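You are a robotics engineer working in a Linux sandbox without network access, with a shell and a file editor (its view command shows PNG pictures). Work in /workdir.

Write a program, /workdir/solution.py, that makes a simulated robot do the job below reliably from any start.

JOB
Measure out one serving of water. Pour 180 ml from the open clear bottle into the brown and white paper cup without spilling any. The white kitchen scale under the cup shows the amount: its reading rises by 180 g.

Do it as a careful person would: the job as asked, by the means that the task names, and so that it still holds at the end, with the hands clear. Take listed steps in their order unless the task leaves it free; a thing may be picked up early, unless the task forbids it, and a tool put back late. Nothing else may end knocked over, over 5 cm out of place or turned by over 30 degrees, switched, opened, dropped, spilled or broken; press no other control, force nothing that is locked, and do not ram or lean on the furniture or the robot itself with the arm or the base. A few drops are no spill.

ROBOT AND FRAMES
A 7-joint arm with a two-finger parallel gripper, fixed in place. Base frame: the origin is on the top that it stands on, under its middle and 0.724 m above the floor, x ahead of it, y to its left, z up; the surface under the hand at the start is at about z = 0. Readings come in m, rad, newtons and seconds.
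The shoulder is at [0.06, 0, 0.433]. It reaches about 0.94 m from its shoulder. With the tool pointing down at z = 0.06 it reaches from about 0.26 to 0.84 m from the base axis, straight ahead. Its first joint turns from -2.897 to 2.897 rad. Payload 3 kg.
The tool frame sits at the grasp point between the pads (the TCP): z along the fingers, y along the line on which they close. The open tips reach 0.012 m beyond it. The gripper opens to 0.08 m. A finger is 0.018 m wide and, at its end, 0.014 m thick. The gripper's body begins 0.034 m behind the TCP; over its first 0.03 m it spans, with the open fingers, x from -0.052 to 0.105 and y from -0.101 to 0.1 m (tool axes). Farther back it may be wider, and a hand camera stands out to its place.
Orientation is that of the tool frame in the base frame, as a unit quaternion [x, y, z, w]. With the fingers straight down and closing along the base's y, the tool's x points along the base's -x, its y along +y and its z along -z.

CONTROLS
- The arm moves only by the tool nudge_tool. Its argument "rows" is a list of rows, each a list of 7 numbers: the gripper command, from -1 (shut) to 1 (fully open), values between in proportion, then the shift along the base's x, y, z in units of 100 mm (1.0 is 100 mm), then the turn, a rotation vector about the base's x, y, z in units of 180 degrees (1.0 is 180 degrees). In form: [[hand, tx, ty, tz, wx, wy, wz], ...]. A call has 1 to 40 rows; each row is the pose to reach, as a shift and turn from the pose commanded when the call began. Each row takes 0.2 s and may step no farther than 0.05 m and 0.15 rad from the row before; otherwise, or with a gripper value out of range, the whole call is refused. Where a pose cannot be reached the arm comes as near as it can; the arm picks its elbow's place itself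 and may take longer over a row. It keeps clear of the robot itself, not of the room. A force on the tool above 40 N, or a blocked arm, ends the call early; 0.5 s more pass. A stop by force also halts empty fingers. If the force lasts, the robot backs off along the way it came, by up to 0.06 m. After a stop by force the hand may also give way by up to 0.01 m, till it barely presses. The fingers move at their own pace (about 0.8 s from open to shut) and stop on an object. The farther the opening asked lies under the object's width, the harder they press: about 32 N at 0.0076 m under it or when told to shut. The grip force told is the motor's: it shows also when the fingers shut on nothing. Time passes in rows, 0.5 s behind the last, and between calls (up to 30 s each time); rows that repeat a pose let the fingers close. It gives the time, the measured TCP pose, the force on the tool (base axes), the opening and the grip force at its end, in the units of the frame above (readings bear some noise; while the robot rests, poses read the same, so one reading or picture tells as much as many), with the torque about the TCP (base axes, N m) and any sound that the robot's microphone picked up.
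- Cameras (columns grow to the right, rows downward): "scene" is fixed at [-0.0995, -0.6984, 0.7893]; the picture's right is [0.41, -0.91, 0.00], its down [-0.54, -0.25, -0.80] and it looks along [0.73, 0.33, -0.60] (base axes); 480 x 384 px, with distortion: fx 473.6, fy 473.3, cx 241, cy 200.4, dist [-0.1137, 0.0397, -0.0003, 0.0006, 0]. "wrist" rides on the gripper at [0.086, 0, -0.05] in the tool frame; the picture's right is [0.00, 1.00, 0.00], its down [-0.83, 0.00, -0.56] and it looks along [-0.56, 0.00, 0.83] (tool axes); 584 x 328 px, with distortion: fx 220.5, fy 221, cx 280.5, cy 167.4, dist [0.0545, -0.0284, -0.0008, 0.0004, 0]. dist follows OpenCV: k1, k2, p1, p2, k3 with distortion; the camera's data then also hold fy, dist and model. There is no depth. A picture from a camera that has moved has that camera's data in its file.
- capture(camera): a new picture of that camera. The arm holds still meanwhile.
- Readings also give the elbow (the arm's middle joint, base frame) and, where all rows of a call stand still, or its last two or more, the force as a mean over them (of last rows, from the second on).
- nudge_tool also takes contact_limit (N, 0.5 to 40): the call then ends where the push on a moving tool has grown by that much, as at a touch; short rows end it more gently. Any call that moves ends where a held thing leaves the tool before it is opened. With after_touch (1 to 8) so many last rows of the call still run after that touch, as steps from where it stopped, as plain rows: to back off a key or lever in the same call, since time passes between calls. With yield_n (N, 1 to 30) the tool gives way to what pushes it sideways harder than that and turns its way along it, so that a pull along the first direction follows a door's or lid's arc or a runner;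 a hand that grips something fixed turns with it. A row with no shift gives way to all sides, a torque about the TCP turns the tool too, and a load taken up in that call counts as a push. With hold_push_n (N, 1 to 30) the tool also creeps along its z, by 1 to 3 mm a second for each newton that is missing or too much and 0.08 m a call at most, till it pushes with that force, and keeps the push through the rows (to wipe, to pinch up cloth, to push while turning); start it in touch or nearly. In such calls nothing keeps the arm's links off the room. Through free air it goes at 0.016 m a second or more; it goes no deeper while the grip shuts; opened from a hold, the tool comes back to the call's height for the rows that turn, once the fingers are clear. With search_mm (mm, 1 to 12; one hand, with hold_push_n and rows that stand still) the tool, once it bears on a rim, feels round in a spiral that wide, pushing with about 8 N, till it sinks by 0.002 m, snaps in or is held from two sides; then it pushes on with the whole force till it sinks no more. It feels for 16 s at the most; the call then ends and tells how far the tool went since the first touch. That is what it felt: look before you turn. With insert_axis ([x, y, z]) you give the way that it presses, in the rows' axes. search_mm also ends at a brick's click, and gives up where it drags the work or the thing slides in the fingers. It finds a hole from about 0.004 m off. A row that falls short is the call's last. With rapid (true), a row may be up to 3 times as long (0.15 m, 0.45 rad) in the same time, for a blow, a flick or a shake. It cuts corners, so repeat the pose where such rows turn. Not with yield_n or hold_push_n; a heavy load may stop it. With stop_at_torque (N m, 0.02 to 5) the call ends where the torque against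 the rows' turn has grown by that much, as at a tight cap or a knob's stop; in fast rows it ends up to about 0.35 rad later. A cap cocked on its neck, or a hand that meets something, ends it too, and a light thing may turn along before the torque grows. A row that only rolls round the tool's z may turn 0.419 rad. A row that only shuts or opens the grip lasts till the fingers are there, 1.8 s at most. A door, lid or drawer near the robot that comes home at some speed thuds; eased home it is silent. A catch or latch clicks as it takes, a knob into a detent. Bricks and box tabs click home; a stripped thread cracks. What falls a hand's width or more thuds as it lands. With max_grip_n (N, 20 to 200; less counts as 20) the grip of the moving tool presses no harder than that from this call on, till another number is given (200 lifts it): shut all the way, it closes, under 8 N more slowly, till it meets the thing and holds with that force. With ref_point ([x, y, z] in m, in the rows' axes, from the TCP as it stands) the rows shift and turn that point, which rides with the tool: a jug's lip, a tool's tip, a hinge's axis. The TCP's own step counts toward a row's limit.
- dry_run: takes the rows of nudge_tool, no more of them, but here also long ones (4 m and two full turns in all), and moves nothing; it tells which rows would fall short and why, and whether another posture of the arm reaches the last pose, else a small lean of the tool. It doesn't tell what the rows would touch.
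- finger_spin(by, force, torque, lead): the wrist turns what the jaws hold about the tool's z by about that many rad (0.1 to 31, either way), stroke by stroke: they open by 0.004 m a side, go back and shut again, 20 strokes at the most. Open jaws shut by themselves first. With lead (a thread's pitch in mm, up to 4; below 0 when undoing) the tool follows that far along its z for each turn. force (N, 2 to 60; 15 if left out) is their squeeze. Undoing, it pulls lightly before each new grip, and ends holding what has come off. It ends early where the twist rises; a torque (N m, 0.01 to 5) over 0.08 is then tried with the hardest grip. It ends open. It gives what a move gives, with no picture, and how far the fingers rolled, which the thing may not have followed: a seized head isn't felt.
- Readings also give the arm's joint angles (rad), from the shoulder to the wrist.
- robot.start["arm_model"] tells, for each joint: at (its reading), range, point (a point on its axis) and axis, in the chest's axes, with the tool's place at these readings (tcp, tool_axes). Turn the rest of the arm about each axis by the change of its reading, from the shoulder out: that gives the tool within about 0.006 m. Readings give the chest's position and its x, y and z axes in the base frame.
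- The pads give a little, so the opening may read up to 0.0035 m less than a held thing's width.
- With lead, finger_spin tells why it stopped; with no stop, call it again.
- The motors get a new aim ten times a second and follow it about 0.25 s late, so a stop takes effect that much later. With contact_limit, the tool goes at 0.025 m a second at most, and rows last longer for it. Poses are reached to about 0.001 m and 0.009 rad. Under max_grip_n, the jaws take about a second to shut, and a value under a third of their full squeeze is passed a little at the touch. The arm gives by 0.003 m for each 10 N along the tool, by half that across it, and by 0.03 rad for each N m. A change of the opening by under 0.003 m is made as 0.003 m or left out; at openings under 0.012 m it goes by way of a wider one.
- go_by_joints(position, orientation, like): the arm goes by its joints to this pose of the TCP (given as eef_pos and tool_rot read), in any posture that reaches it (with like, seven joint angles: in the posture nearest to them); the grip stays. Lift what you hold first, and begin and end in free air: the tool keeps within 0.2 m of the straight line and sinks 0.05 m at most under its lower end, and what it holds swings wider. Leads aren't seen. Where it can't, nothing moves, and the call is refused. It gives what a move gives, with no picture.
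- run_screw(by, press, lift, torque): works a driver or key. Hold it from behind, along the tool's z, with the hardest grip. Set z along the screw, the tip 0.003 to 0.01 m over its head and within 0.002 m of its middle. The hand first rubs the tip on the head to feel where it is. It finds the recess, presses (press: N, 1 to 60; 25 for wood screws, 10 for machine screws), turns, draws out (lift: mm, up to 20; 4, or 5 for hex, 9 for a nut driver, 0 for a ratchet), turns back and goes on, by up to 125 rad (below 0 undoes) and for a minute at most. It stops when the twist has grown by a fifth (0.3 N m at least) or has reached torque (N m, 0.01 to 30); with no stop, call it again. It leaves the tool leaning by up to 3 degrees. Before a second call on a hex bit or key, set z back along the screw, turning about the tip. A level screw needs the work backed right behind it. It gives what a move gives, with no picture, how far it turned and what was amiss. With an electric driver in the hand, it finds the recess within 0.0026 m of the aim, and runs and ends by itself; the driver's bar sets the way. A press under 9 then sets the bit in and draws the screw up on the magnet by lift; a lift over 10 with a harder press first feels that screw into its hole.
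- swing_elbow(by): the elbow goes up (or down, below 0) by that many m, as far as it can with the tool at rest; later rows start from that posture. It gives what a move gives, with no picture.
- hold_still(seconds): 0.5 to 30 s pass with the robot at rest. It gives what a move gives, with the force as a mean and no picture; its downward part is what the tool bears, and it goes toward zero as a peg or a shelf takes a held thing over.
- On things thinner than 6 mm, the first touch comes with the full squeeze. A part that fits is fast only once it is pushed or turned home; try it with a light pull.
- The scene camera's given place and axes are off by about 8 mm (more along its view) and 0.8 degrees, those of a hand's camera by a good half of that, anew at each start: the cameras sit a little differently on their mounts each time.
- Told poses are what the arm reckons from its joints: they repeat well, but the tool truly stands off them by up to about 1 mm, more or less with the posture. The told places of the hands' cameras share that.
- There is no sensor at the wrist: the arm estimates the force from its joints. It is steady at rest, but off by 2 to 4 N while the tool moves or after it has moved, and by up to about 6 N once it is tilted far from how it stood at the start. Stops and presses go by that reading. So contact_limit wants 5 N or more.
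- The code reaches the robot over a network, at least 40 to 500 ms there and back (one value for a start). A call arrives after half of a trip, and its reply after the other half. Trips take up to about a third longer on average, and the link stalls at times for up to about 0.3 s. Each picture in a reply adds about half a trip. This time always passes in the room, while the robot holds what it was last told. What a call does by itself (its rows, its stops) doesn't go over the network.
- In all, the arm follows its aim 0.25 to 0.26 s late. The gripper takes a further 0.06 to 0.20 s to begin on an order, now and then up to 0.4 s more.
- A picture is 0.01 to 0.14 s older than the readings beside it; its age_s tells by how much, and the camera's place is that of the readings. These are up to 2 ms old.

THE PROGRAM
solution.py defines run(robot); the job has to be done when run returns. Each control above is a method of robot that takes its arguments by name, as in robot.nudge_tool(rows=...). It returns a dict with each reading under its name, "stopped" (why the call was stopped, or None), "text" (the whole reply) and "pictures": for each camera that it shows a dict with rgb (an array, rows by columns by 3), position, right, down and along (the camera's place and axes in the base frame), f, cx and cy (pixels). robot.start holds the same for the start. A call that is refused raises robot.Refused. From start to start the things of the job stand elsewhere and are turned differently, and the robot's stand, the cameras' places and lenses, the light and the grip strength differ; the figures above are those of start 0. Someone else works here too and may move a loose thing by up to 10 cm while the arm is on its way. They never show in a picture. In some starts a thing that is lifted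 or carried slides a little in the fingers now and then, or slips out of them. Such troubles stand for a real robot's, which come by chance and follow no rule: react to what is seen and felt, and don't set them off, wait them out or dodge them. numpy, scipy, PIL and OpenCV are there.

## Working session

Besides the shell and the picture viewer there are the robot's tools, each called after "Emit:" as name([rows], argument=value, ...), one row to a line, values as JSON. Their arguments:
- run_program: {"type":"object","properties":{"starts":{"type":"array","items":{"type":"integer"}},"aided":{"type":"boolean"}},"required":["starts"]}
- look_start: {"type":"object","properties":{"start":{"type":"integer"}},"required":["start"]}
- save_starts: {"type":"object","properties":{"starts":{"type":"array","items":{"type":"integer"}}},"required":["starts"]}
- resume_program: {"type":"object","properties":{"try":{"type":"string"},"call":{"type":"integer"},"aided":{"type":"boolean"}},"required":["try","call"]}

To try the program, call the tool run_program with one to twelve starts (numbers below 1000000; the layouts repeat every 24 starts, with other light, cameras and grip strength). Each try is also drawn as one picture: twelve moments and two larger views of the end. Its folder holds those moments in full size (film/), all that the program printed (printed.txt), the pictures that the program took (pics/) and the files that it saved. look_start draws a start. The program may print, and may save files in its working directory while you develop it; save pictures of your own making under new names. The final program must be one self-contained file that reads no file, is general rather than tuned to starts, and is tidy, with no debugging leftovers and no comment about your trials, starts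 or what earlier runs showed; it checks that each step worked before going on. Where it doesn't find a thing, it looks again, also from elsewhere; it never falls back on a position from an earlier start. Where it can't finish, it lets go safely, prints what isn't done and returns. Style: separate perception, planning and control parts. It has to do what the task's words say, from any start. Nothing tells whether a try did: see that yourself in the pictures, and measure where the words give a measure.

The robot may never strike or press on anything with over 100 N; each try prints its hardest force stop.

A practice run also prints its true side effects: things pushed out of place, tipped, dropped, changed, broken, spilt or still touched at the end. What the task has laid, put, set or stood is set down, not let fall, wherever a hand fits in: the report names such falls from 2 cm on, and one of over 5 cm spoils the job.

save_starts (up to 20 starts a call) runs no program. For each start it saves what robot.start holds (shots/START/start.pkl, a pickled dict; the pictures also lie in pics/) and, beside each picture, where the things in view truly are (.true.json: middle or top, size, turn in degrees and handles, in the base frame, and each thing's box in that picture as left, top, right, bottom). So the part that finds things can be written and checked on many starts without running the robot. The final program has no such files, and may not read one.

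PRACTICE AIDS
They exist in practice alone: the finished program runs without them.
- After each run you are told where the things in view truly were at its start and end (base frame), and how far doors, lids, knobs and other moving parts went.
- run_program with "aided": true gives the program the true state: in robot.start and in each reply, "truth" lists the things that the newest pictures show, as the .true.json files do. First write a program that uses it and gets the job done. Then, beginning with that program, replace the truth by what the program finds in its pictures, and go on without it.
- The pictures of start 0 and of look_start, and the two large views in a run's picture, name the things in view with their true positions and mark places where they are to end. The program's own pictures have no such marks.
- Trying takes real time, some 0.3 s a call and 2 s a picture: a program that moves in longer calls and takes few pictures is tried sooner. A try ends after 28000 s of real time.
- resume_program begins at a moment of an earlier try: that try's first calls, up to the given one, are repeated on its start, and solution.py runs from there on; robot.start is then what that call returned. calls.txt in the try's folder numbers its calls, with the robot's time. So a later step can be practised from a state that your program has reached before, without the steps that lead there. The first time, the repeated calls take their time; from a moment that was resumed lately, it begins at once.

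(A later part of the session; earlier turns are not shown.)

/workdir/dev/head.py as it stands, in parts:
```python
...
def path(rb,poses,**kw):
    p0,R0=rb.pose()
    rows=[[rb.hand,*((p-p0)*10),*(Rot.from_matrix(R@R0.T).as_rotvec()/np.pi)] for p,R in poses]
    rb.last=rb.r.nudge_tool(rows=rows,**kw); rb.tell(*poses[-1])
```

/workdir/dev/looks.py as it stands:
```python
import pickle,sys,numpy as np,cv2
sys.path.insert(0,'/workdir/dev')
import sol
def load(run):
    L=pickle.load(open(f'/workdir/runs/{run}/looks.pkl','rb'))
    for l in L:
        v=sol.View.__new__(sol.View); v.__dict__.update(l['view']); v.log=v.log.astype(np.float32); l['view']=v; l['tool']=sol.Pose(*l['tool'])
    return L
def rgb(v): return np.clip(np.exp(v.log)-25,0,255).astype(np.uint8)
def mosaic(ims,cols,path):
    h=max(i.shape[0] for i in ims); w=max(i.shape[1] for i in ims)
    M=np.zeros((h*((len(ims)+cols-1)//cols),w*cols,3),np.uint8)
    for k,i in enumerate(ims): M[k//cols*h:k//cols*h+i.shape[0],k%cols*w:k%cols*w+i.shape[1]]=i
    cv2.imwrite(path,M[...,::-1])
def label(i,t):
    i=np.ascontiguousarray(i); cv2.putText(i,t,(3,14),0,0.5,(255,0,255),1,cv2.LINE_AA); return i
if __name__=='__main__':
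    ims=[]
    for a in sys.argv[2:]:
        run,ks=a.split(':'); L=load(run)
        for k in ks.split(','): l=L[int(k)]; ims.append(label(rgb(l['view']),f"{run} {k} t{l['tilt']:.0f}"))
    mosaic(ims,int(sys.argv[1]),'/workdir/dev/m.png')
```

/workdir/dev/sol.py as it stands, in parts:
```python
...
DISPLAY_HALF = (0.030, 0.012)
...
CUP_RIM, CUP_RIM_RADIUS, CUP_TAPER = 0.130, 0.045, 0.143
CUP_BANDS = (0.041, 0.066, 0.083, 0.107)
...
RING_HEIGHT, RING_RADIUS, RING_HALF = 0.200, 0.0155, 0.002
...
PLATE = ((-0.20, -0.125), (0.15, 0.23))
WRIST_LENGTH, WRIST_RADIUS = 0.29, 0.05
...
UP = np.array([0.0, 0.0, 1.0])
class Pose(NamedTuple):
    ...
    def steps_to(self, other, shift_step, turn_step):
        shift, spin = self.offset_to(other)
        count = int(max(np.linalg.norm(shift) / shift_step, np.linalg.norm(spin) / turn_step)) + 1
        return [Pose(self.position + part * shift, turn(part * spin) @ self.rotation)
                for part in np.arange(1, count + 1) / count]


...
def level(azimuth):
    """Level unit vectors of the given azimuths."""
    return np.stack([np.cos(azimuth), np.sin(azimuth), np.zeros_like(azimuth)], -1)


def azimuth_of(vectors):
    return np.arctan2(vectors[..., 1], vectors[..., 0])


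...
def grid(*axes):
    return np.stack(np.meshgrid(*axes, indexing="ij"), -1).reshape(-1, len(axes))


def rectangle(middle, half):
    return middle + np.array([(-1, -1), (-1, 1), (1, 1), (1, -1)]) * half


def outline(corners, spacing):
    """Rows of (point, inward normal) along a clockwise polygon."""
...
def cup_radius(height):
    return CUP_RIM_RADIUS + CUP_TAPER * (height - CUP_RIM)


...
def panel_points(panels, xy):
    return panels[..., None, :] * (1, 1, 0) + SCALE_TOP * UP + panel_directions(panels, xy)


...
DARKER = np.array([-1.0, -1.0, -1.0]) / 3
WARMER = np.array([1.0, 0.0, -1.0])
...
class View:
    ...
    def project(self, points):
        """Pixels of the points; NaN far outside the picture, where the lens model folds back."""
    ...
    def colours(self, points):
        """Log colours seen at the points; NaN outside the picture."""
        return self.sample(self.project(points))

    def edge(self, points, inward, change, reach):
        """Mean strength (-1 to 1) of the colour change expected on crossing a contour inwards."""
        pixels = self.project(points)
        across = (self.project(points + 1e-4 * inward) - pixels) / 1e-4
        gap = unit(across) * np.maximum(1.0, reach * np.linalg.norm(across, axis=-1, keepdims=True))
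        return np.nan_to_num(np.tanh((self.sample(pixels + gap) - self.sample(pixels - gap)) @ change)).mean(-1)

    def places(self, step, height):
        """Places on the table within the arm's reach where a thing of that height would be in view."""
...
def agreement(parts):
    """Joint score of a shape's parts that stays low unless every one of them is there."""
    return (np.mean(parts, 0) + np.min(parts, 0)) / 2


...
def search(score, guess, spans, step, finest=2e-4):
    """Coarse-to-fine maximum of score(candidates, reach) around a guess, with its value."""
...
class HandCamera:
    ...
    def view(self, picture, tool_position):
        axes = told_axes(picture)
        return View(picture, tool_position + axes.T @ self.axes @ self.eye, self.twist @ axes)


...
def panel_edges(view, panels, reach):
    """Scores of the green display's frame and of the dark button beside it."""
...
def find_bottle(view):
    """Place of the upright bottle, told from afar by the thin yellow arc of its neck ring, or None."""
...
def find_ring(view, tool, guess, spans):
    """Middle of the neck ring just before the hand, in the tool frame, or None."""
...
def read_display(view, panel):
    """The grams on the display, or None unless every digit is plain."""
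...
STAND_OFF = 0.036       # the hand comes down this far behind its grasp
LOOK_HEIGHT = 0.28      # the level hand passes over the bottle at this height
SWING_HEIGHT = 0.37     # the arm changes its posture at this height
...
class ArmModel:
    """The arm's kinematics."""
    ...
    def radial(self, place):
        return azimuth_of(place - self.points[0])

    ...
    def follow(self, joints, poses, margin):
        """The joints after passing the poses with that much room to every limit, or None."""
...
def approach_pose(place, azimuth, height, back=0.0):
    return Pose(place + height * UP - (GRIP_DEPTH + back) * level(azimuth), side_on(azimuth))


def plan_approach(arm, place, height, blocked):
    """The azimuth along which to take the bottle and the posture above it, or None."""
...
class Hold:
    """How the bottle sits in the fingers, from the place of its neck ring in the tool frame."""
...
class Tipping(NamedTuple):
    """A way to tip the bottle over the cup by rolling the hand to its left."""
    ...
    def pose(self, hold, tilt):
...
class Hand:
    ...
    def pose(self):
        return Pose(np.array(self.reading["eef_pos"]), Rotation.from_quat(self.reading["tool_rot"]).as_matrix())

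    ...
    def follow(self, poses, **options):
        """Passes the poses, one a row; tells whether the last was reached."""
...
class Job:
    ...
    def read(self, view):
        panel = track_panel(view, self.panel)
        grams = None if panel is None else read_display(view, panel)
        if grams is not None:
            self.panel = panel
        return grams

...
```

```bash
cd /workdir && cat > dev/flowlog.py <<'EOF'
import sys; sys.path.insert(0,'/workdir/dev')
from looks import *
for run in sys.argv[1:]:
    L=load(run); out=[]; crops=[]
    for k,l in enumerate(L):
        if l['tilt']<78: continue
        v=l['view']
        p,val=sol.search(lambda P,r: np.mean(sol.panel_edges(v,P,r)[:2],0),l['panel'],(0.012,0.012,0.003),0.003)
        g=sol.read_display(v,p)
        ax=l['tool'].rotation@sol.Hold(l['ring']).axis
        out.append(f"{l['time']:.1f} {l['tilt']:.1f}/{np.degrees(np.arccos(ax[2])):.1f} {g} ({val:.2f})")
        xy=sol.grid(np.linspace(0.012,-0.012,30),np.linspace(-0.03,0.03,75))[:,::-1]
        c=np.clip(np.nan_to_num(np.exp(v.colours(sol.panel_points(p,xy)))-25),0,255).astype(np.uint8).reshape(30,75,3)
        c=np.vstack([c,np.zeros((18,75,3),np.uint8)]); cv2.putText(c,str(g),(3,44),0,0.45,(255,255,0),1); crops.append(c)
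    print(run,' | '.join(out)); mosaic(crops,14,f'/workdir/dev/d_{run}.png')
EOF
python3 dev/flowlog.py 007_start0 007_start18 007_start5; python3 -c "
import cv2,numpy as np
cv2.imwrite('dev/m.png',np.vstack([cv2.imread(f'dev/d_007_start{s}.png') for s in (0,18,5)]))"
```

```text
007_start0 57.7 78.0/78.1 14 (0.43) | 59.2 80.0/79.9 14 (0.43) | 60.6 82.0/82.0 14 (0.42) | 62.1 84.0/83.8 14 (0.43) | 63.5 86.0/85.9 14 (0.43) | 65.0 88.0/87.8 25 (0.43) | 66.4 88.3/88.0 40 (0.43) | 67.9 87.9/88.3 50 (0.42) | 69.4 88.4/88.4 56 (0.43) | 70.8 89.5/89.3 65 (0.43) | 72.3 90.1/90.0 77 (0.42) | 73.7 90.3/90.0 88 (0.44) | 75.2 90.5/90.4 97 (0.43) | 76.7 91.1/91.2 105 (0.43) | 78.2 91.9/92.0 115 (0.44) | 79.6 92.4/92.5 128 (0.44) | 81.0 92.3/92.4 137 (0.43) | 82.5 92.9/92.9 143 (0.43) | 83.9 94.0/93.8 151 (0.43) | 85.4 94.7/94.6 162 (0.43) | 86.8 95.0/95.0 172 (0.43) | 88.3 94.8/95.1 181 (0.44) | 89.7 94.3/94.6 186 (0.44) | 91.2 94.0/94.0 186 (0.43) | 92.6 94.5/94.5 184 (0.42) | 94.1 95.1/95.0 184 (0.43) | 95.5 95.8/95.7 187 (0.44) | 97.0 95.7/95.7 193 (0.43) | 100.6 85.7/85.8 196 (0.42)
007_start18 43.4 78.0/78.1 14 (0.40) | 44.2 80.0/80.0 14 (0.39) | 45.1 82.0/82.0 14 (0.39) | 46.1 84.0/84.0 14 (0.39) | 47.0 86.0/86.0 14 (0.39) | 47.9 88.0/88.1 22 (0.38) | 48.8 88.0/88.1 40 (0.39) | 49.7 86.0/86.1 49 (0.39) | 50.6 85.8/85.7 49 (0.39) | 51.5 87.3/87.3 47 (0.39) | 52.4 88.8/88.9 49 (0.39) | 53.3 90.2/90.1 60 (0.39) | 54.2 89.5/89.7 76 (0.39) | 55.1 87.6/87.2 85 (0.39) | 56.0 87.3/87.4 85 (0.39) | 56.9 88.8/88.9 85 (0.39) | 57.8 90.3/90.3 87 (0.39) | 58.7 91.8/91.6 96 (0.38) | 59.6 91.5/91.6 110 (0.39) | 60.5 90.1/90.1 119 (0.40) | 61.4 89.8/90.1 120 (0.38) | 62.2 91.3/91.4 120 (0.39) | 63.1 92.8/92.8 126 (0.39) | 64.0 93.3/93.2 138 (0.39) | 64.9 92.4/92.7 147 (0.39) | 65.8 92.1/91.9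 152 (0.39) | 66.7 92.9/92.6 153 (0.38) | 67.6 94.4/94.2 156 (0.40) | 68.5 95.6/95.8 166 (0.42) | 69.4 94.9/95.1 180 (0.39) | 72.2 84.9/85.0 186 (0.39) | 74.4 93.4/93.2 186 (0.39) | 75.3 93.9/93.9 186 (0.40) | 76.2 94.4/94.4 187 (0.39) | 77.1 94.6/94.4 189 (0.39) | 77.9 94.5/94.4 189 (0.39) | 78.8 94.9/95.1 191 (0.39) | 79.7 94.9/95.0 194 (0.39) | 82.5 84.9/84.9 195 (0.39)
007_start5 65.6 78.0/77.8 14 (0.48) | 67.5 80.0/80.2 14 (0.48) | 69.4 82.0/82.0 14 (0.48) | 71.3 84.0/84.0 15 (0.48) | 73.2 85.5/85.4 23 (0.47) | 75.0 86.5/86.4 38 (0.47) | 76.9 86.7/86.4 51 (0.48) | 78.8 87.1/87.0 62 (0.48) | 80.6 87.8/87.6 73 (0.47) | 82.5 88.4/88.1 85 (0.47) | 84.3 89.0/89.1 98 (0.48) | 86.2 89.4/89.5 113 (0.48) | 88.1 89.6/89.5 125 (0.48) | 92.6 79.6/79.7 127 (0.47) | 96.1 88.9/88.7 127 (0.48) | 100.3 78.9/78.9 127 (0.48) | 103.9 88.9/88.8 127 (0.48) | 105.8 90.4/90.3 128 (0.48) | 107.7 91.9/92.0 142 (0.47) | 111.9 81.9/82.2 157 (0.48) | 115.3 89.9/89.8 157 (0.47) | 117.2 91.4/91.3 157 (0.48) | 119.0 92.9/93.0 167 (0.48) | 120.9 93.3/93.4 183 (0.47) | 125.2 83.3/83.6 192 (0.47) | 128.8 91.3/91.3 192 (0.48) | 130.6 91.7/91.8 192 (0.47) | 134.8 81.7/81.9 192 (0.47) | 138.4 91.3/91.4 192 (0.47) | 142.6 81.3/81.4 192 (0.47)
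```

View /workdir/dev/m.png

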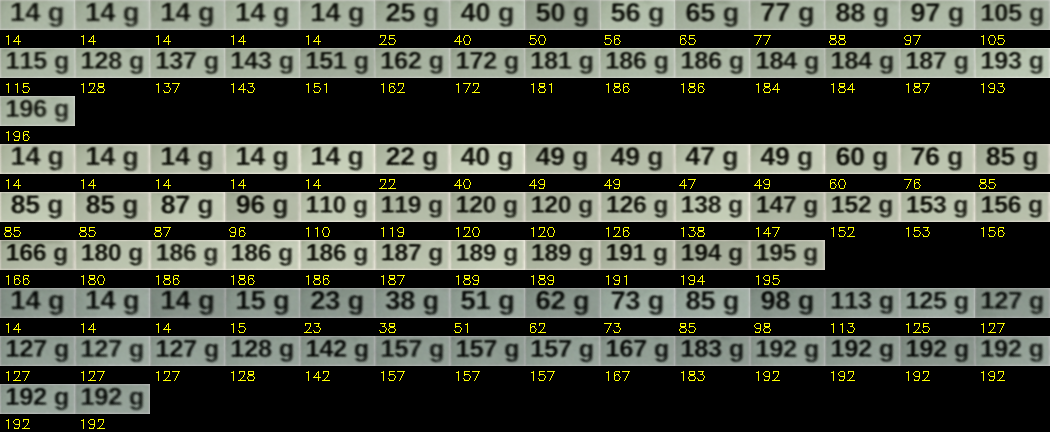

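```bash
cd /workdir && cat > dev/flowfit.py <<'EOF'
import sys,re; sys.path.insert(0,'/workdir/dev')
import numpy as np
from scipy.optimize import least_squares
import subprocess
D={}
txt=subprocess.run(['python3','dev/flowlog.py','007_start0','007_start18'],capture_output=True,text=True).stdout
for line in txt.splitlines():
    run,rest=line.split(' ',1)
    D[run]=np.array([[float(x) for x in re.match(r'([\d.]+) ([\d.]+)/([\d.]+) (\d+)',p.strip()).groups()] for p in rest.split('|')])
D['007_start0']=D['007_start0'][:-1]; D['007_start18']=D['007_start18'][:30]
def sim(d,th0,s,a,p,lag,c,tau,pic):
    t=np.arange(d[0,0],d[-1,0]+2,0.02)
    kt=np.ravel([[x-0.7+0.15,x-0.7+0.45] for x in d[:,0]]); kv=np.ravel([[u,w] for u,w in zip(np.r_[d[0,2],d[:-1,2]],d[:,2])])
    th=np.interp(t,kt,kv); m=0;r=0;y=0;Y=[]
    for x in th:
        r+=(a*max(x-th0-m/s,0)**p-r)*0.02/(lag+0.02); m+=r*0.02; y+=(m+c*r-y)*0.02/(tau+0.02); Y.append(y)
    return np.interp(d[:,0]+pic,t,Y)+14
def res(x):
    return np.concatenate([sim(D['007_start0'],x[0],*x[2:8],0.2)-D['007_start0'][:,3],sim(D['007_start18'],x[1],*x[2:8],0.0)-D['007_start18'][:,3]])
r=least_squares(res,[84,83,17,4,1.2,0.3,0.2,0.1],bounds=([70,70,5,0.1,0.5,0,0,0],[95,95,40,30,3,3,2,2]))
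print(r.x.round(2),np.std(r.fun).round(2)); print(r.fun.round(0))
EOF
python3 dev/flowfit.py
```

```text
[8.565e+01 8.503e+01 1.845e+01 9.540e+00 6.200e-01 1.900e-01 1.000e-02
 1.400e-01] 1.83
[ 0.  0.  0.  0.  1. -2. -1.  1.  4.  2.  1.  0. -2. -3. -1. -3. -2. -3.
 -3. -2.  0.  1.  0.  0.  2.  2.  2.  4.  0.  0.  0.  0.  1.  1. -3. -2.
 -1.  1.  5.  5.  2.  0.  1.  1.  1.  1. -1. -1. -2. -1.  0. -1. -0. -1.
 -2. -1. -0. -1.]
```

```bash
cd /workdir && cat > dev/flowsim.py <<'EOF'
import numpy as np
rng=np.random.default_rng(0)
class P:
    def __init__(s,trip):
        s.trip=trip; s.th0=rng.uniform(80,88); s.s=rng.uniform(15,21); s.a=rng.uniform(5,11); s.p=rng.uniform(0.6,1.2)
        s.t=0;s.m=0;s.r=0;s.y=0;s.th=66;s.shown=0;s.peak=0; s.c=rng.uniform(0,0.15)
    def run(s,T,to=None):
        n=max(int(T/0.02),1); a=s.th
        for k in range(n):
            if to is not None: s.th=a+(to-a)*(k+1)/n
            s.r+=(s.a*max(s.th-s.th0-s.m/s.s,0)**s.p-s.r)*0.1; s.m+=s.r*.02; s.y+=(s.m+s.c*s.r-s.y)*0.12; s.peak=max(s.peak,s.r)
            if abs(s.y-s.shown)>1.2: s.shown=round(s.y)
        s.t+=n*.02
    def tip(s,to,step=2.5):
        rows=int(abs(to-s.th)/step)+1
        s.run(s.trip/2+0.2); s.run(0.2*rows+0.05,to+rng.normal(0,0.15)); s.run(0.25); t=s.t; s.run(s.trip/2); return t
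    def look(s):
        s.run(s.trip/2); g=s.shown; s.run(s.trip+0.08); return g
def trial(trip,tau,lead,fast,slow,div):
    p=P(trip); tilt=66; g=0; ft=None; n=0
    for _ in range(8):
        if g>=179: break
        n+=1; rate=0; period=1.5
        if ft: tilt=ft-1; tb=p.tip(tilt)
        else: tb=p.t
        while tilt<108:
            left=180-g; w=np.clip(left/(div+period),slow,fast)
            tilt+=(w*period+tau*(w-rate))/18 if ft else 1.5
            t=p.tip(tilt); x=p.look(); period=t-tb; tb=t
            rate=max(x-g,0)/period; g=x
            if rate>0: ft=tilt
            if 180-g<=rate*period*lead: break
        tilt-=8; p.tip(tilt,3.5); p.run(1.5); g=p.look()
    return p.m-180,p.t,p.peak,n
for prm in [(1.3,1,8,1.2,3),(1.3,1,8,1.0,3),(1.0,1,8,1.0,3),(1.0,1.2,8,1.0,3),(1.0,1.2,8,0.8,4),(0.7,1.2,8,0.8,4),(1.0,1.5,8,0.8,4)]:
    s=str(prm)
    for trip in (0.05,0.3,0.65):
        R=np.array([trial(trip,*prm) for _ in range(60)])
        s+=f" | {R[:,0].mean():.1f}±{R[:,0].std():.1f} max {R[:,0].max():.1f} t{R[:,1].mean():.0f} pk{R[:,2].max():.0f} n{R[:,3].mean():.1f}"
    print(s)
EOF
python3 dev/flowsim.py
```

```text
(1.3, 1, 8, 1.2, 3) | 0.8±1.1 max 3.7 t41 pk18 n1.1 | 1.5±1.6 max 6.0 t55 pk16 n1.7 | 1.5±1.6 max 7.1 t68 pk21 n1.8
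(1.3, 1, 8, 1.0, 3) | 0.5±0.9 max 3.5 t43 pk18 n1.3 | 1.0±1.2 max 4.2 t53 pk16 n1.5 | 2.0±1.6 max 7.8 t73 pk17 n1.9
(1.0, 1, 8, 1.0, 3) | 0.4±0.8 max 2.7 t41 pk18 n1.2 | 1.0±1.3 max 5.7 t55 pk17 n1.6 | 1.9±1.8 max 6.8 t71 pk18 n1.9
(1.0, 1.2, 8, 1.0, 3) | 0.5±1.0 max 3.0 t42 pk22 n1.2 | 1.1±1.3 max 4.7 t56 pk16 n1.8 | 1.8±1.6 max 6.8 t71 pk19 n1.9
(1.0, 1.2, 8, 0.8, 4) | 0.4±0.8 max 2.5 t44 pk20 n1.2 | 1.1±1.3 max 4.7 t60 pk15 n1.7 | 1.8±1.9 max 8.5 t79 pk18 n2.0
(0.7, 1.2, 8, 0.8, 4) | 0.4±0.9 max 3.5 t44 pk18 n1.2 | 1.0±1.1 max 3.6 t61 pk17 n1.8 | 1.6±1.6 max 5.8 t80 pk16 n2.0
(1.0, 1.5, 8, 0.8, 4) | 0.4±0.8 max 2.6 t48 pk20 n1.5 | 1.1±1.3 max 4.2 t64 pk15 n2.1 | 1.5±1.6 max 6.2 t85 pk17 n2.5
```

```bash
cd /workdir && cat > dev/rimtest.py <<'EOF'
import sys; sys.path.insert(0,'/workdir/dev')
from looks import *
from sol import *
TRUE={'007_start0':(0.659,-0.648,0),'007_start7':(0.974,0.008,0),'007_start5':(0.659,-0.647,0),'007_start18':(0.659,-0.647,0)}
ims=[]
for run,c in TRUE.items():
    L=load(run)
    for l in L[8:11]:
        v=l['view']; im=np.ascontiguousarray(rgb(v)[:,:330])
        for z in (CUP_RIM,)+CUP_BANDS[2:]:
            px=v.project(np.array(c)+cup_radius(z)*level(np.linspace(0,2*np.pi,60))+z*UP)
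            for p in px[np.isfinite(px[:,0])]: cv2.circle(im,tuple(np.round(p).astype(int).tolist()),1,(255,0,0) if z==CUP_RIM else (0,0,255),-1)
        ims.append(label(im,f"{run} t{l['tilt']:.0f}"))
mosaic(ims,6,'/workdir/dev/m.png')
EOF
python3 dev/rimtest.py
```

```text
(no output)
```

View /workdir/dev/m.png

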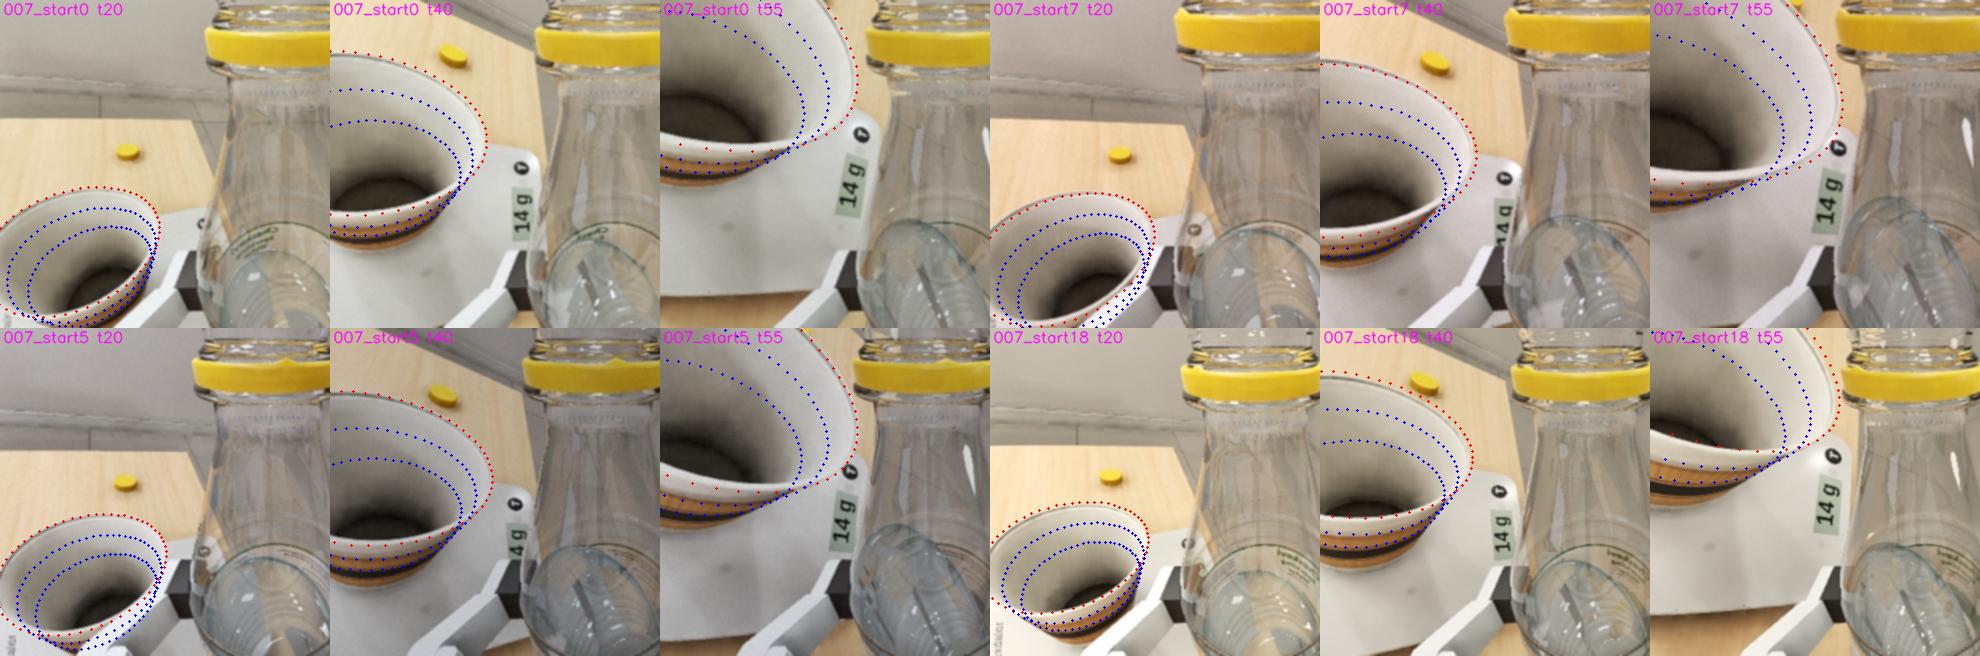

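```bash
cd /workdir && cat > dev/tracktest.py <<'EOF'
import sys; sys.path.insert(0,'/workdir/dev')
from looks import *
from sol import *
np.set_printoptions(precision=2,suppress=True,linewidth=200)
TRUE={'007_start0':(0.659,-0.648,0),'007_start7':(0.974,0.008,0),'007_start5':(0.659,-0.647,0),'007_start18':(0.659,-0.647,0)}
def parts(view,places,reach):
    towards = (view.origin - places)[:, None, :2]
    facing, feet = azimuth_of(towards), places[:, None]
    limb = np.arccos(np.clip(cup_radius(view.origin[2]) / np.linalg.norm(towards, axis=-1), 0, 1))
    out = level(facing + limb * np.linspace(-0.8, 0.8, 9))
    edges = [view.edge(feet + cup_radius(z) * out + z * UP, UP + CUP_TAPER * out, change, reach)
             for z, change in zip(CUP_BANDS, (3 * WARMER, 2 * DARKER, -2 * DARKER, -3 * WARMER))]
    far=level(facing+np.pi+np.linspace(-1.2,1.2,15))
    edges.append(view.edge(feet+CUP_RIM_RADIUS*far+CUP_RIM*UP,-far,-3*WARMER,reach))
    edges.append(view.edge(feet+(CUP_RIM_RADIUS-0.003)*out+CUP_RIM*UP,-out,3*DARKER,reach))
    return np.array(edges)
for run,c in TRUE.items():
    L=load(run); c=np.array(c)
    for l in L[8:11]:
        v=l['view']
        s=f"{run} {l['tilt']:.0f}"
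        for sel in ([0,1,2,3,4],[0,1,2,3,4,5]):
            sc=lambda P,r: parts(v,P,max(r,0.001))[sel].mean(0)
            p,val=search(sc,c+(0.007,-0.005,0),(0.024,0.024,0),0.003)
            false=max(search(sc,c+d*level(a),(0.024,0.024,0),0.003)[1] for a in np.arange(8)*np.pi/4 for d in (0.045,0.08))
            s+=f"  err {(p-c)[:2]*1e3} val {val:.2f} false {false:.2f}"
        print(s,parts(v,p[None],0.001)[:,0])
    for l in (L[1],L[-1]):
        v=l['view']; t=l['tool']
        import sol
        vals=[]; S=sol.search
        def spy(*a,**k):
            r=S(*a,**k); vals.append(r); return r
        sol.search=spy
        find_bottle(v); find_ring(v,t,np.array([RING_HEIGHT-t.position[2],0,0.04]),(0,0.02,0.02))
        sol.search=S
        print('   hover',vals[0][0]*1e3,round(vals[0][1],2),(t.position+t.rotation@vals[1][0])*1e3,round(vals[1][1],2))
EOF
python3 dev/tracktest.py
```

```text
007_start0 20  err [-0.31  1.  ] val 0.30 false 0.12  err [-0.31  1.  ] val 0.39 false 0.14 [0.29 0.27 0.34 0.44 0.15 0.89]
007_start0 40  err [-0.31  1.94] val 0.27 false 0.14  err [-0.31  1.94] val 0.34 false 0.16 [0.3  0.41 0.38 0.16 0.09 0.72]
007_start0 55  err [-0.5   0.81] val 0.15 false 0.21  err [-0.5   0.81] val 0.23 false 0.23 [0.12 0.22 0.29 0.04 0.09 0.6 ]
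   hover [ 432. -443.    0.] 0.81 [ 430.65 -439.17  200.  ] 0.2
   hover [ 432. -443.    0.] 0.85 [ 430.74 -439.55  200.  ] 0.22
007_start7 20  err [18.81 10.19] val 0.13 false 0.13  err [1.   2.12] val 0.16 false 0.09 [-0.01 -0.05  0.   -0.04  0.14  0.92]
007_start7 40  err [0.25 2.88] val 0.25 false 0.10  err [0.25 2.88] val 0.31 false 0.10 [0.35 0.34 0.33 0.16 0.07 0.61]
007_start7 55  err [ 1.   -0.87] val 0.11 false 0.16  err [ 1.  -0.5] val 0.17 false 0.24 [0.05 0.08 0.15 0.13 0.12 0.47]
   hover [604.  33.   0.] 0.79 [604.25  32.8  200.05] 0.31
   hover [604.  33.   0.] 0.84 [604.06  32.6  199.84] 0.33
007_start5 20  err [ 16.   -16.25] val 0.12 false 0.12  err [1.   0.62] val 0.22 false 0.15 [-0.01 -0.04  0.16  0.1   0.23  0.87]
007_start5 40  err [-0.12  0.62] val 0.27 false 0.19  err [-0.12  0.62] val 0.33 false 0.21 [0.34 0.41 0.35 0.14 0.13 0.59]
007_start5 55  err [-2.38 -2.75] val 0.14 false 0.20  err [-1.25 -1.81] val 0.20 false 0.27 [0.1  0.17 0.18 0.04 0.17 0.52]
   hover [ 345. -369.    0.] 0.81 [ 344.93 -368.93  200.  ] 0.31
   hover [ 354. -371.    0.] 0.75 [ 344.65 -360.59  200.76] 0.16
007_start18 20  err [-0.88  1.38] val 0.40 false 0.18  err [-0.69  1.56] val 0.47 false 0.26 [0.35 0.5  0.48 0.47 0.19 0.83]
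007_start18 40  err [-0.5  2.5] val 0.34 false 0.22  err [-0.5  2.5] val 0.38 false 0.18 [0.44 0.43 0.43 0.22 0.2  0.56]
007_start18 55  err [-0.5   3.44] val 0.17 false 0.14  err [-0.69  3.62] val 0.21 false 0.28 [0.2  0.26 0.24 0.06 0.1  0.42]
   hover [ 519. -582.    0.] 0.74 [ 518.7 -582.9  200. ] 0.48
   hover [ 624. -667.    0.] 0.15 [ 519.   -582.69  199.9 ] 0.44
```

```bash
cd /workdir && python3 - <<'EOF'
import re
src=open('dev/tracktest.py').read().split("for run,c in TRUE.items():")[0]
exec(src)
for run,c in TRUE.items():
    L=load(run); c=np.array(c)
    for l in L[8:10]:
        v=l['view']
        s=f"{run} {l['tilt']:.0f}"
        for R,f in ((0.002,np.mean),(0.004,np.mean),(0.004,lambda p,a:agreement(p)),(0.004,lambda p,a:agreement([p[:4].mean(0),p[4],p[5]]))):
            def sc(P,r):
                a=parts(v,P,R); a[5]=parts(v,P,max(r,0.0015))[5]; return f(a,0)
            p,val=search(sc,c+(0.007,-0.005,0),(0.024,0.024,0),0.003,finest=1e-3)
            false=max(search(sc,c+d*level(a),(0.024,0.024,0),0.003,finest=1e-3)[1] for a in np.arange(8)*np.pi/4 for d in (0.045,0.08))
            s+=f" | {(p-c)[:2]*1e3} {val:.2f}/{false:.2f}"
        print(s,parts(v,p[None],0.004)[:,0])
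EOF
```

```text
007_start0 20 | [-0.5   0.25] 0.41/0.15 | [-0.5   0.25] 0.47/0.23 | [-0.5   0.25] 0.37/0.11 | [-0.5   0.25] 0.47/0.23 [0.31 0.27 0.39 0.59 0.41 0.79]
007_start0 40 | [0.25 2.5 ] 0.36/0.19 | [-0.5   1.75] 0.46/0.21 | [-0.5   1.75] 0.38/0.12 | [-0.5   1.75] 0.41/0.19 [0.36 0.54 0.53 0.3  0.33 0.61]
007_start7 20 | [1.75 2.5 ] 0.19/0.08 | [1.75 2.5 ] 0.21/0.11 | [2.5 1. ] 0.08/0.06 | [1.75 2.5 ] 0.21/0.11 [-0.02 -0.02  0.   -0.09  0.45  0.96]
007_start7 40 | [0.25 2.5 ] 0.32/0.11 | [0.25 3.25] 0.42/0.10 | [0.25 2.5 ] 0.34/0.05 | [1.   1.75] 0.40/0.13 [0.24 0.35 0.47 0.39 0.35 0.46]
007_start5 20 | [1.   0.25] 0.25/0.15 | [1.   0.25] 0.28/0.19 | [-0.5 -0.5] 0.13/0.04 | [1.   0.25] 0.28/0.19 [-0.01 -0.07  0.19  0.19  0.48  0.95]
007_start5 40 | [0.25 1.  ] 0.36/0.18 | [0.25 1.  ] 0.49/0.26 | [0.25 1.  ] 0.45/0.16 | [0.25 1.  ] 0.46/0.26 [0.42 0.54 0.51 0.42 0.43 0.44]
007_start18 20 | [-0.5   1.75] 0.49/0.24 | [-0.5   1.75] 0.61/0.32 | [-1.25  1.75] 0.49/0.11 | [-1.25  1.75] 0.50/0.31 [0.4  0.66 0.6  0.57 0.41 0.69]
007_start18 40 | [-0.5  2.5] 0.41/0.18 | [-0.5  2.5] 0.52/0.23 | [-0.5  2.5] 0.43/0.10 | [-0.5  2.5] 0.41/0.23 [0.56 0.57 0.59 0.48 0.34 0.42]
```

```bash
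cd /workdir && python3 - <<'EOF'
import sys; sys.path.insert(0,'/workdir/dev')
from looks import *
from sol import *
import sol
L=load('007_start7'); l=L[8]; v=l['view']; base=rgb(L[7]['view'])
cup=np.array([0.974,0.008,0]); hold=Hold(l['ring']); panel=np.array([0.9763,-0.097,0.0])
tp=Tipping(cup,-0.5492,-0.443,0.2618,0.017,0.015)
ims=[]
for tilt,h,bs,bh in [(25,.35,.10,.09),(25,.35,.13,.06),(30,.34,.10,.06),(30,.34,.10,.09),(30,.34,.07,.09),(35,.33,.07,.07),(35,.33,.09,.05),(40,.32,.07,.05),(40,.25,.04,.02)]:
    sol.TIP_TILTS=(0,tilt,55,70,90); sol.TIP_HEIGHT=(.353,h,.2,.169,.162); sol.TIP_BESIDE=(.1,bs,.012,.004,0); sol.TIP_BEHIND=(.09,bh,0,0,0)
    t=tp.pose(hold,tilt); v.origin=t.position+t.rotation@l['eye']; v.axes=l['axes']@t.rotation.T
    im=np.ascontiguousarray(base[:,:400])
    P=[cup+cup_radius(z)*level(np.linspace(0,2*np.pi,60))+z*UP for z in (CUP_RIM,)+CUP_BANDS]+[panel_points(panel,outline(rectangle(0,DISPLAY_HALF),0.004)[:,:2])]
    for k,Q in enumerate(P):
        px=v.project(Q)
        for p in px[np.isfinite(px[:,0])]: cv2.circle(im,tuple(np.round(p).astype(int).tolist()),0,[(255,0,0),(0,0,255),(0,0,255),(0,0,255),(0,0,255),(0,140,0)][k],-1)
    corners=t.position+grid([-0.052,0.06],[-0.1,0.1],[-0.034,-0.1])@t.rotation.T
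    low=h-0.213*np.cos(np.radians(tilt))-0.032*np.sin(np.radians(tilt))
    ims.append(label(im,f"{tilt} {h} {bs} {bh} low {low:.3f} {corners[:,2].min():.3f}"))
mosaic(ims,5,'/workdir/dev/m.png')
EOF
```

```text
(no output)
```

View /workdir/dev/m.png

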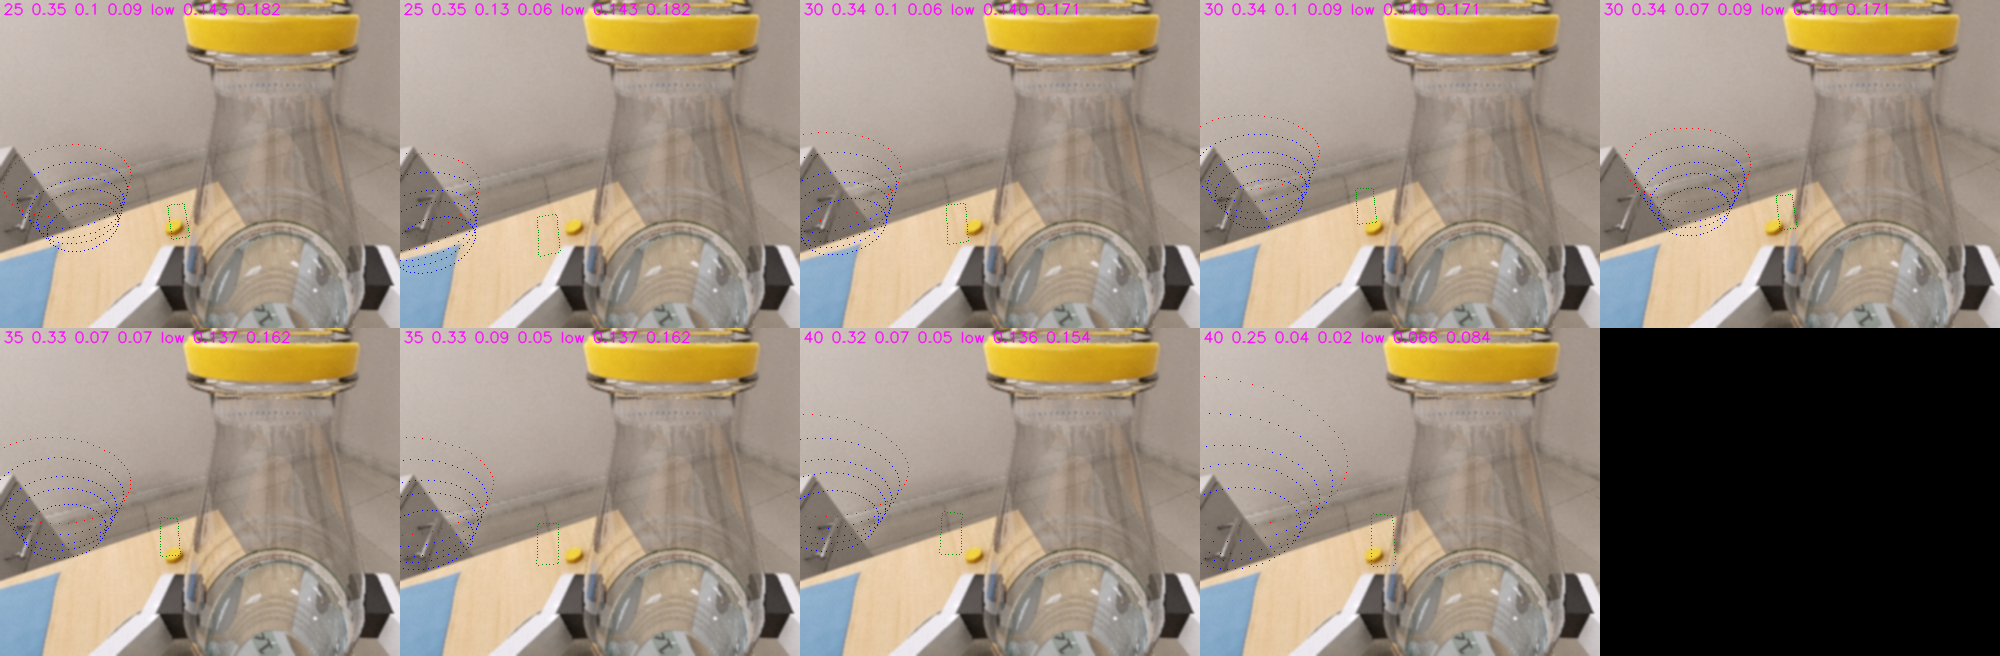

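```bash
cd /workdir && python3 - <<'EOF'
import sys,json,pickle; sys.path.insert(0,'/workdir/dev')
from sol import *
import glob
np.set_printoptions(precision=2,suppress=True,linewidth=200)
for s in range(24):
    st=pickle.load(open(f'shots/{s}/start.pkl','rb'))
    T={}
    for f in glob.glob(f'shots/{s}/pics/*.true.json'):
        J=json.load(open(f)); J=J if isinstance(J,list) else J.get('things',J)
        for t in J: T[t['name']]=t
    if 'water bottle' not in T: print(s,'n/a'); continue
    b=np.array(T['water bottle']['centre'])*(1,1,0); arm=ArmModel(st); radial=arm.radial(b)
    az,post=plan_approach(arm,b,0.118,[])
    out=''
    if np.degrees(az-radial)<-21:
      for a in (-10,-20,-25,-30,-35,-40,-50):
        azimuth=radial+np.radians(a)
        wrist = b[:2] - np.linspace(0.1, WRIST_LENGTH, 8)[:, None] * level(azimuth)[:2]
        d=np.linalg.norm(wrist - np.clip(wrist, *PLATE), axis=1).min()
        way = [approach_pose(b, azimuth, 0.118)]+[approach_pose(b, azimuth, z, STAND_OFF) for z in np.linspace(0.118, SWING_HEIGHT, 5)]
        ok=[arm.follow(np.array([radial + 0.8, 1.0, -0.5, 2.3, -2.5, 1.5, 0.5]), way[:n], margin=0.1) is not None for n in (2,4,5,6)]
        out+=f' {a}:{d:.3f}:{sum(ok)}'
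    print(s,b[:2],round(np.linalg.norm(b),3),round(np.degrees(az-radial)),post,out)
print(arm.limits.T)
EOF
```

```text
0 [ 0.43 -0.44] 0.62 -15 [ 0.19 -0.02 -0.93  2.64 -2.7   1.11 -0.23] 
1 [ 0.36 -0.5 ] 0.617 -15 [ 0.03 -0.   -0.93  2.63 -2.69  1.1  -0.22] 
2 [ 0.52 -0.42] 0.667 -15 [ 0.27  0.15 -0.89  2.49 -2.68  1.02 -0.13] 
3 [ 0.55 -0.43] 0.704 -15 [ 0.24  0.27 -0.86  2.36 -2.67  0.95 -0.07] 
4 [ 0.45 -0.36] 0.578 -15 [ 0.31 -0.23 -0.95  2.8  -2.73  1.2  -0.35] 
5 [ 0.34 -0.37] 0.505 -30 [ 0.05 -0.27 -0.6   2.92 -2.24  1.41 -0.45]  -10:0.060:2 -20:0.107:2 -25:0.131:3 -30:0.156:4 -35:0.181:4 -40:0.205:4 -50:0.243:4
6 [ 0.41 -0.48] 0.631 -15 [ 0.11  0.04 -0.92  2.59 -2.69  1.08 -0.19] 
7 [0.6  0.03] 0.605 -15 [ 1.13 -0.17 -0.95  2.76 -2.72  1.18 -0.32] 
8 [ 0.49 -0.4 ] 0.633 -15 [ 0.32  0.01 -0.93  2.61 -2.69  1.09 -0.21] 
9 [ 0.46 -0.51] 0.684 -15 [ 0.09  0.23 -0.87  2.41 -2.67  0.97 -0.09] 
10 [ 0.37 -0.28] 0.461 -50 [ 0.19 -0.15 -0.29  2.83 -1.65  1.58 -0.46]  -10:0.040:1 -20:0.082:1 -25:0.105:2 -30:0.128:2 -35:0.153:2 -40:0.178:3 -50:0.224:4
11 [ 0.42 -0.46] 0.627 -15 [ 0.15  0.02 -0.92  2.61 -2.69  1.09 -0.21] 
12 [ 0.51 -0.48] 0.697 -15 [ 0.15  0.26 -0.86  2.38 -2.67  0.95 -0.08] 
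13 [ 0.53 -0.52] 0.741 -15 [ 0.06  0.39 -0.82  2.21 -2.66  0.87 -0.02] 
14 [ 0.33 -0.32] 0.462 -50 [ 0.05 -0.14 -0.31  2.81 -1.66  1.57 -0.46]  -10:0.036:1 -20:0.081:1 -25:0.106:2 -30:0.130:2 -35:0.155:3 -40:0.180:3 -50:0.212:4
15 [ 0.4 -0.5] 0.641 -15 [ 0.07  0.08 -0.91  2.55 -2.69  1.05 -0.17] 
16 [ 0.32 -0.42] 0.527 -15 [ 0.01 -0.4  -0.93  2.94 -2.75  1.27 -0.46] 
17 [ 0.5  -0.49] 0.703 -15 [ 0.12  0.28 -0.85  2.35 -2.67  0.94 -0.07] 
18 [ 0.52 -0.58] 0.781 -15 [-0.09  0.51 -0.78  2.04 -2.64  0.79  0.01] 
19 [ 0.47 -0.38] 0.602 -15 [ 0.33 -0.12 -0.94  2.72 -2.71  1.16 -0.29] 
20 [0.74 0.06] 0.742 -15 [ 1.01  0.34 -0.83  2.28 -2.66  0.9  -0.04] 
21 [ 0.38 -0.52] 0.646 -15 [ 0.02  0.11 -0.9   2.53 -2.68  1.04 -0.15] 
22 [0.75 0.08] 0.752 -15 [ 1.02  0.38 -0.82  2.24 -2.66  0.88 -0.03] 
23 [ 0.36 -0.44] 0.566 -15 [ 0.09 -0.24 -0.95  2.81 -2.73  1.21 -0.36] 
[[-2.86 -1.73 -2.86  0.1  -2.86 -0.58 -3.65]
 [ 2.86  1.73  2.86  3.04  2.86  3.12  2.08]]
```

```bash
cd /workdir && python3 - <<'EOF'
import sys,json,pickle; sys.path.insert(0,'/workdir/dev')
from sol import *
np.set_printoptions(precision=2,suppress=True,linewidth=200)
def plan(arm,place,height,out):
    radial = arm.radial(place)
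    for azimuth in radial + np.radians((-15, -20, -10, -25, -30, -35, -40, -50, -60, 0,-70)):
        wrist = place[:2] - np.linspace(0.1, WRIST_LENGTH, 8)[:, None] * level(azimuth)[:2]
        if np.linalg.norm(wrist - np.clip(wrist, *PLATE), axis=1).min() < WRIST_RADIUS + 0.025:
            continue
        hover=approach_pose(place, azimuth, LOOK_HEIGHT, STAND_OFF)
        entry=approach_pose(place*max(1,out/np.linalg.norm(place)), azimuth, SWING_HEIGHT, STAND_OFF)
        g=approach_pose(place, azimuth, height)
        way=[g]+g.steps_to(hover,0.05,1)+hover.steps_to(entry,0.05,1)
        posture = arm.follow(np.array([radial + 0.8, 1.0, -0.5, 2.3, -2.5, 1.5, 0.5]), way, margin=0.1)
        if posture is not None:
            return round(np.degrees(azimuth-radial))
st=pickle.load(open(f'shots/0/start.pkl','rb')); arm=ArmModel(st)
for yaw in (-45,0):
  print('table yaw',yaw)
  for y in (0.16,0.06,-0.04,-0.14):
    print(y,[plan(arm,x*level(np.radians(yaw))+y*level(np.radians(yaw+90)),0.118,0.62) for x in (0.34,0.37,0.40,0.43,0.46,0.5,0.55,0.6,0.8,0.85,0.9)])
EOF
```

```text
table yaw -45
0.16 [-50, -50, -40, -35, -30, -15, -15, -15, -15, -15, -15]
0.06 [-60, -50, -50, -40, -35, -20, -15, -15, -15, -15, -15]
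-0.04 [-60, -50, -50, -40, -30, -20, -15, -15, -15, -15, -15]
-0.14 [-50, -50, -35, -30, -25, -20, -15, -15, -15, -15, -15]
table yaw 0
0.16 [None, -70, -60, -60, -50, -40, -15, -15, -15, -15, -15]
0.06 [None, -70, -60, -60, -50, -30, -15, -15, -15, -15, -15]
-0.04 [-60, -60, -50, -50, -35, -25, -15, -15, -15, -15, -15]
-0.14 [-60, -50, -50, -40, -30, -20, -15, -15, -15, -15, -15]
```

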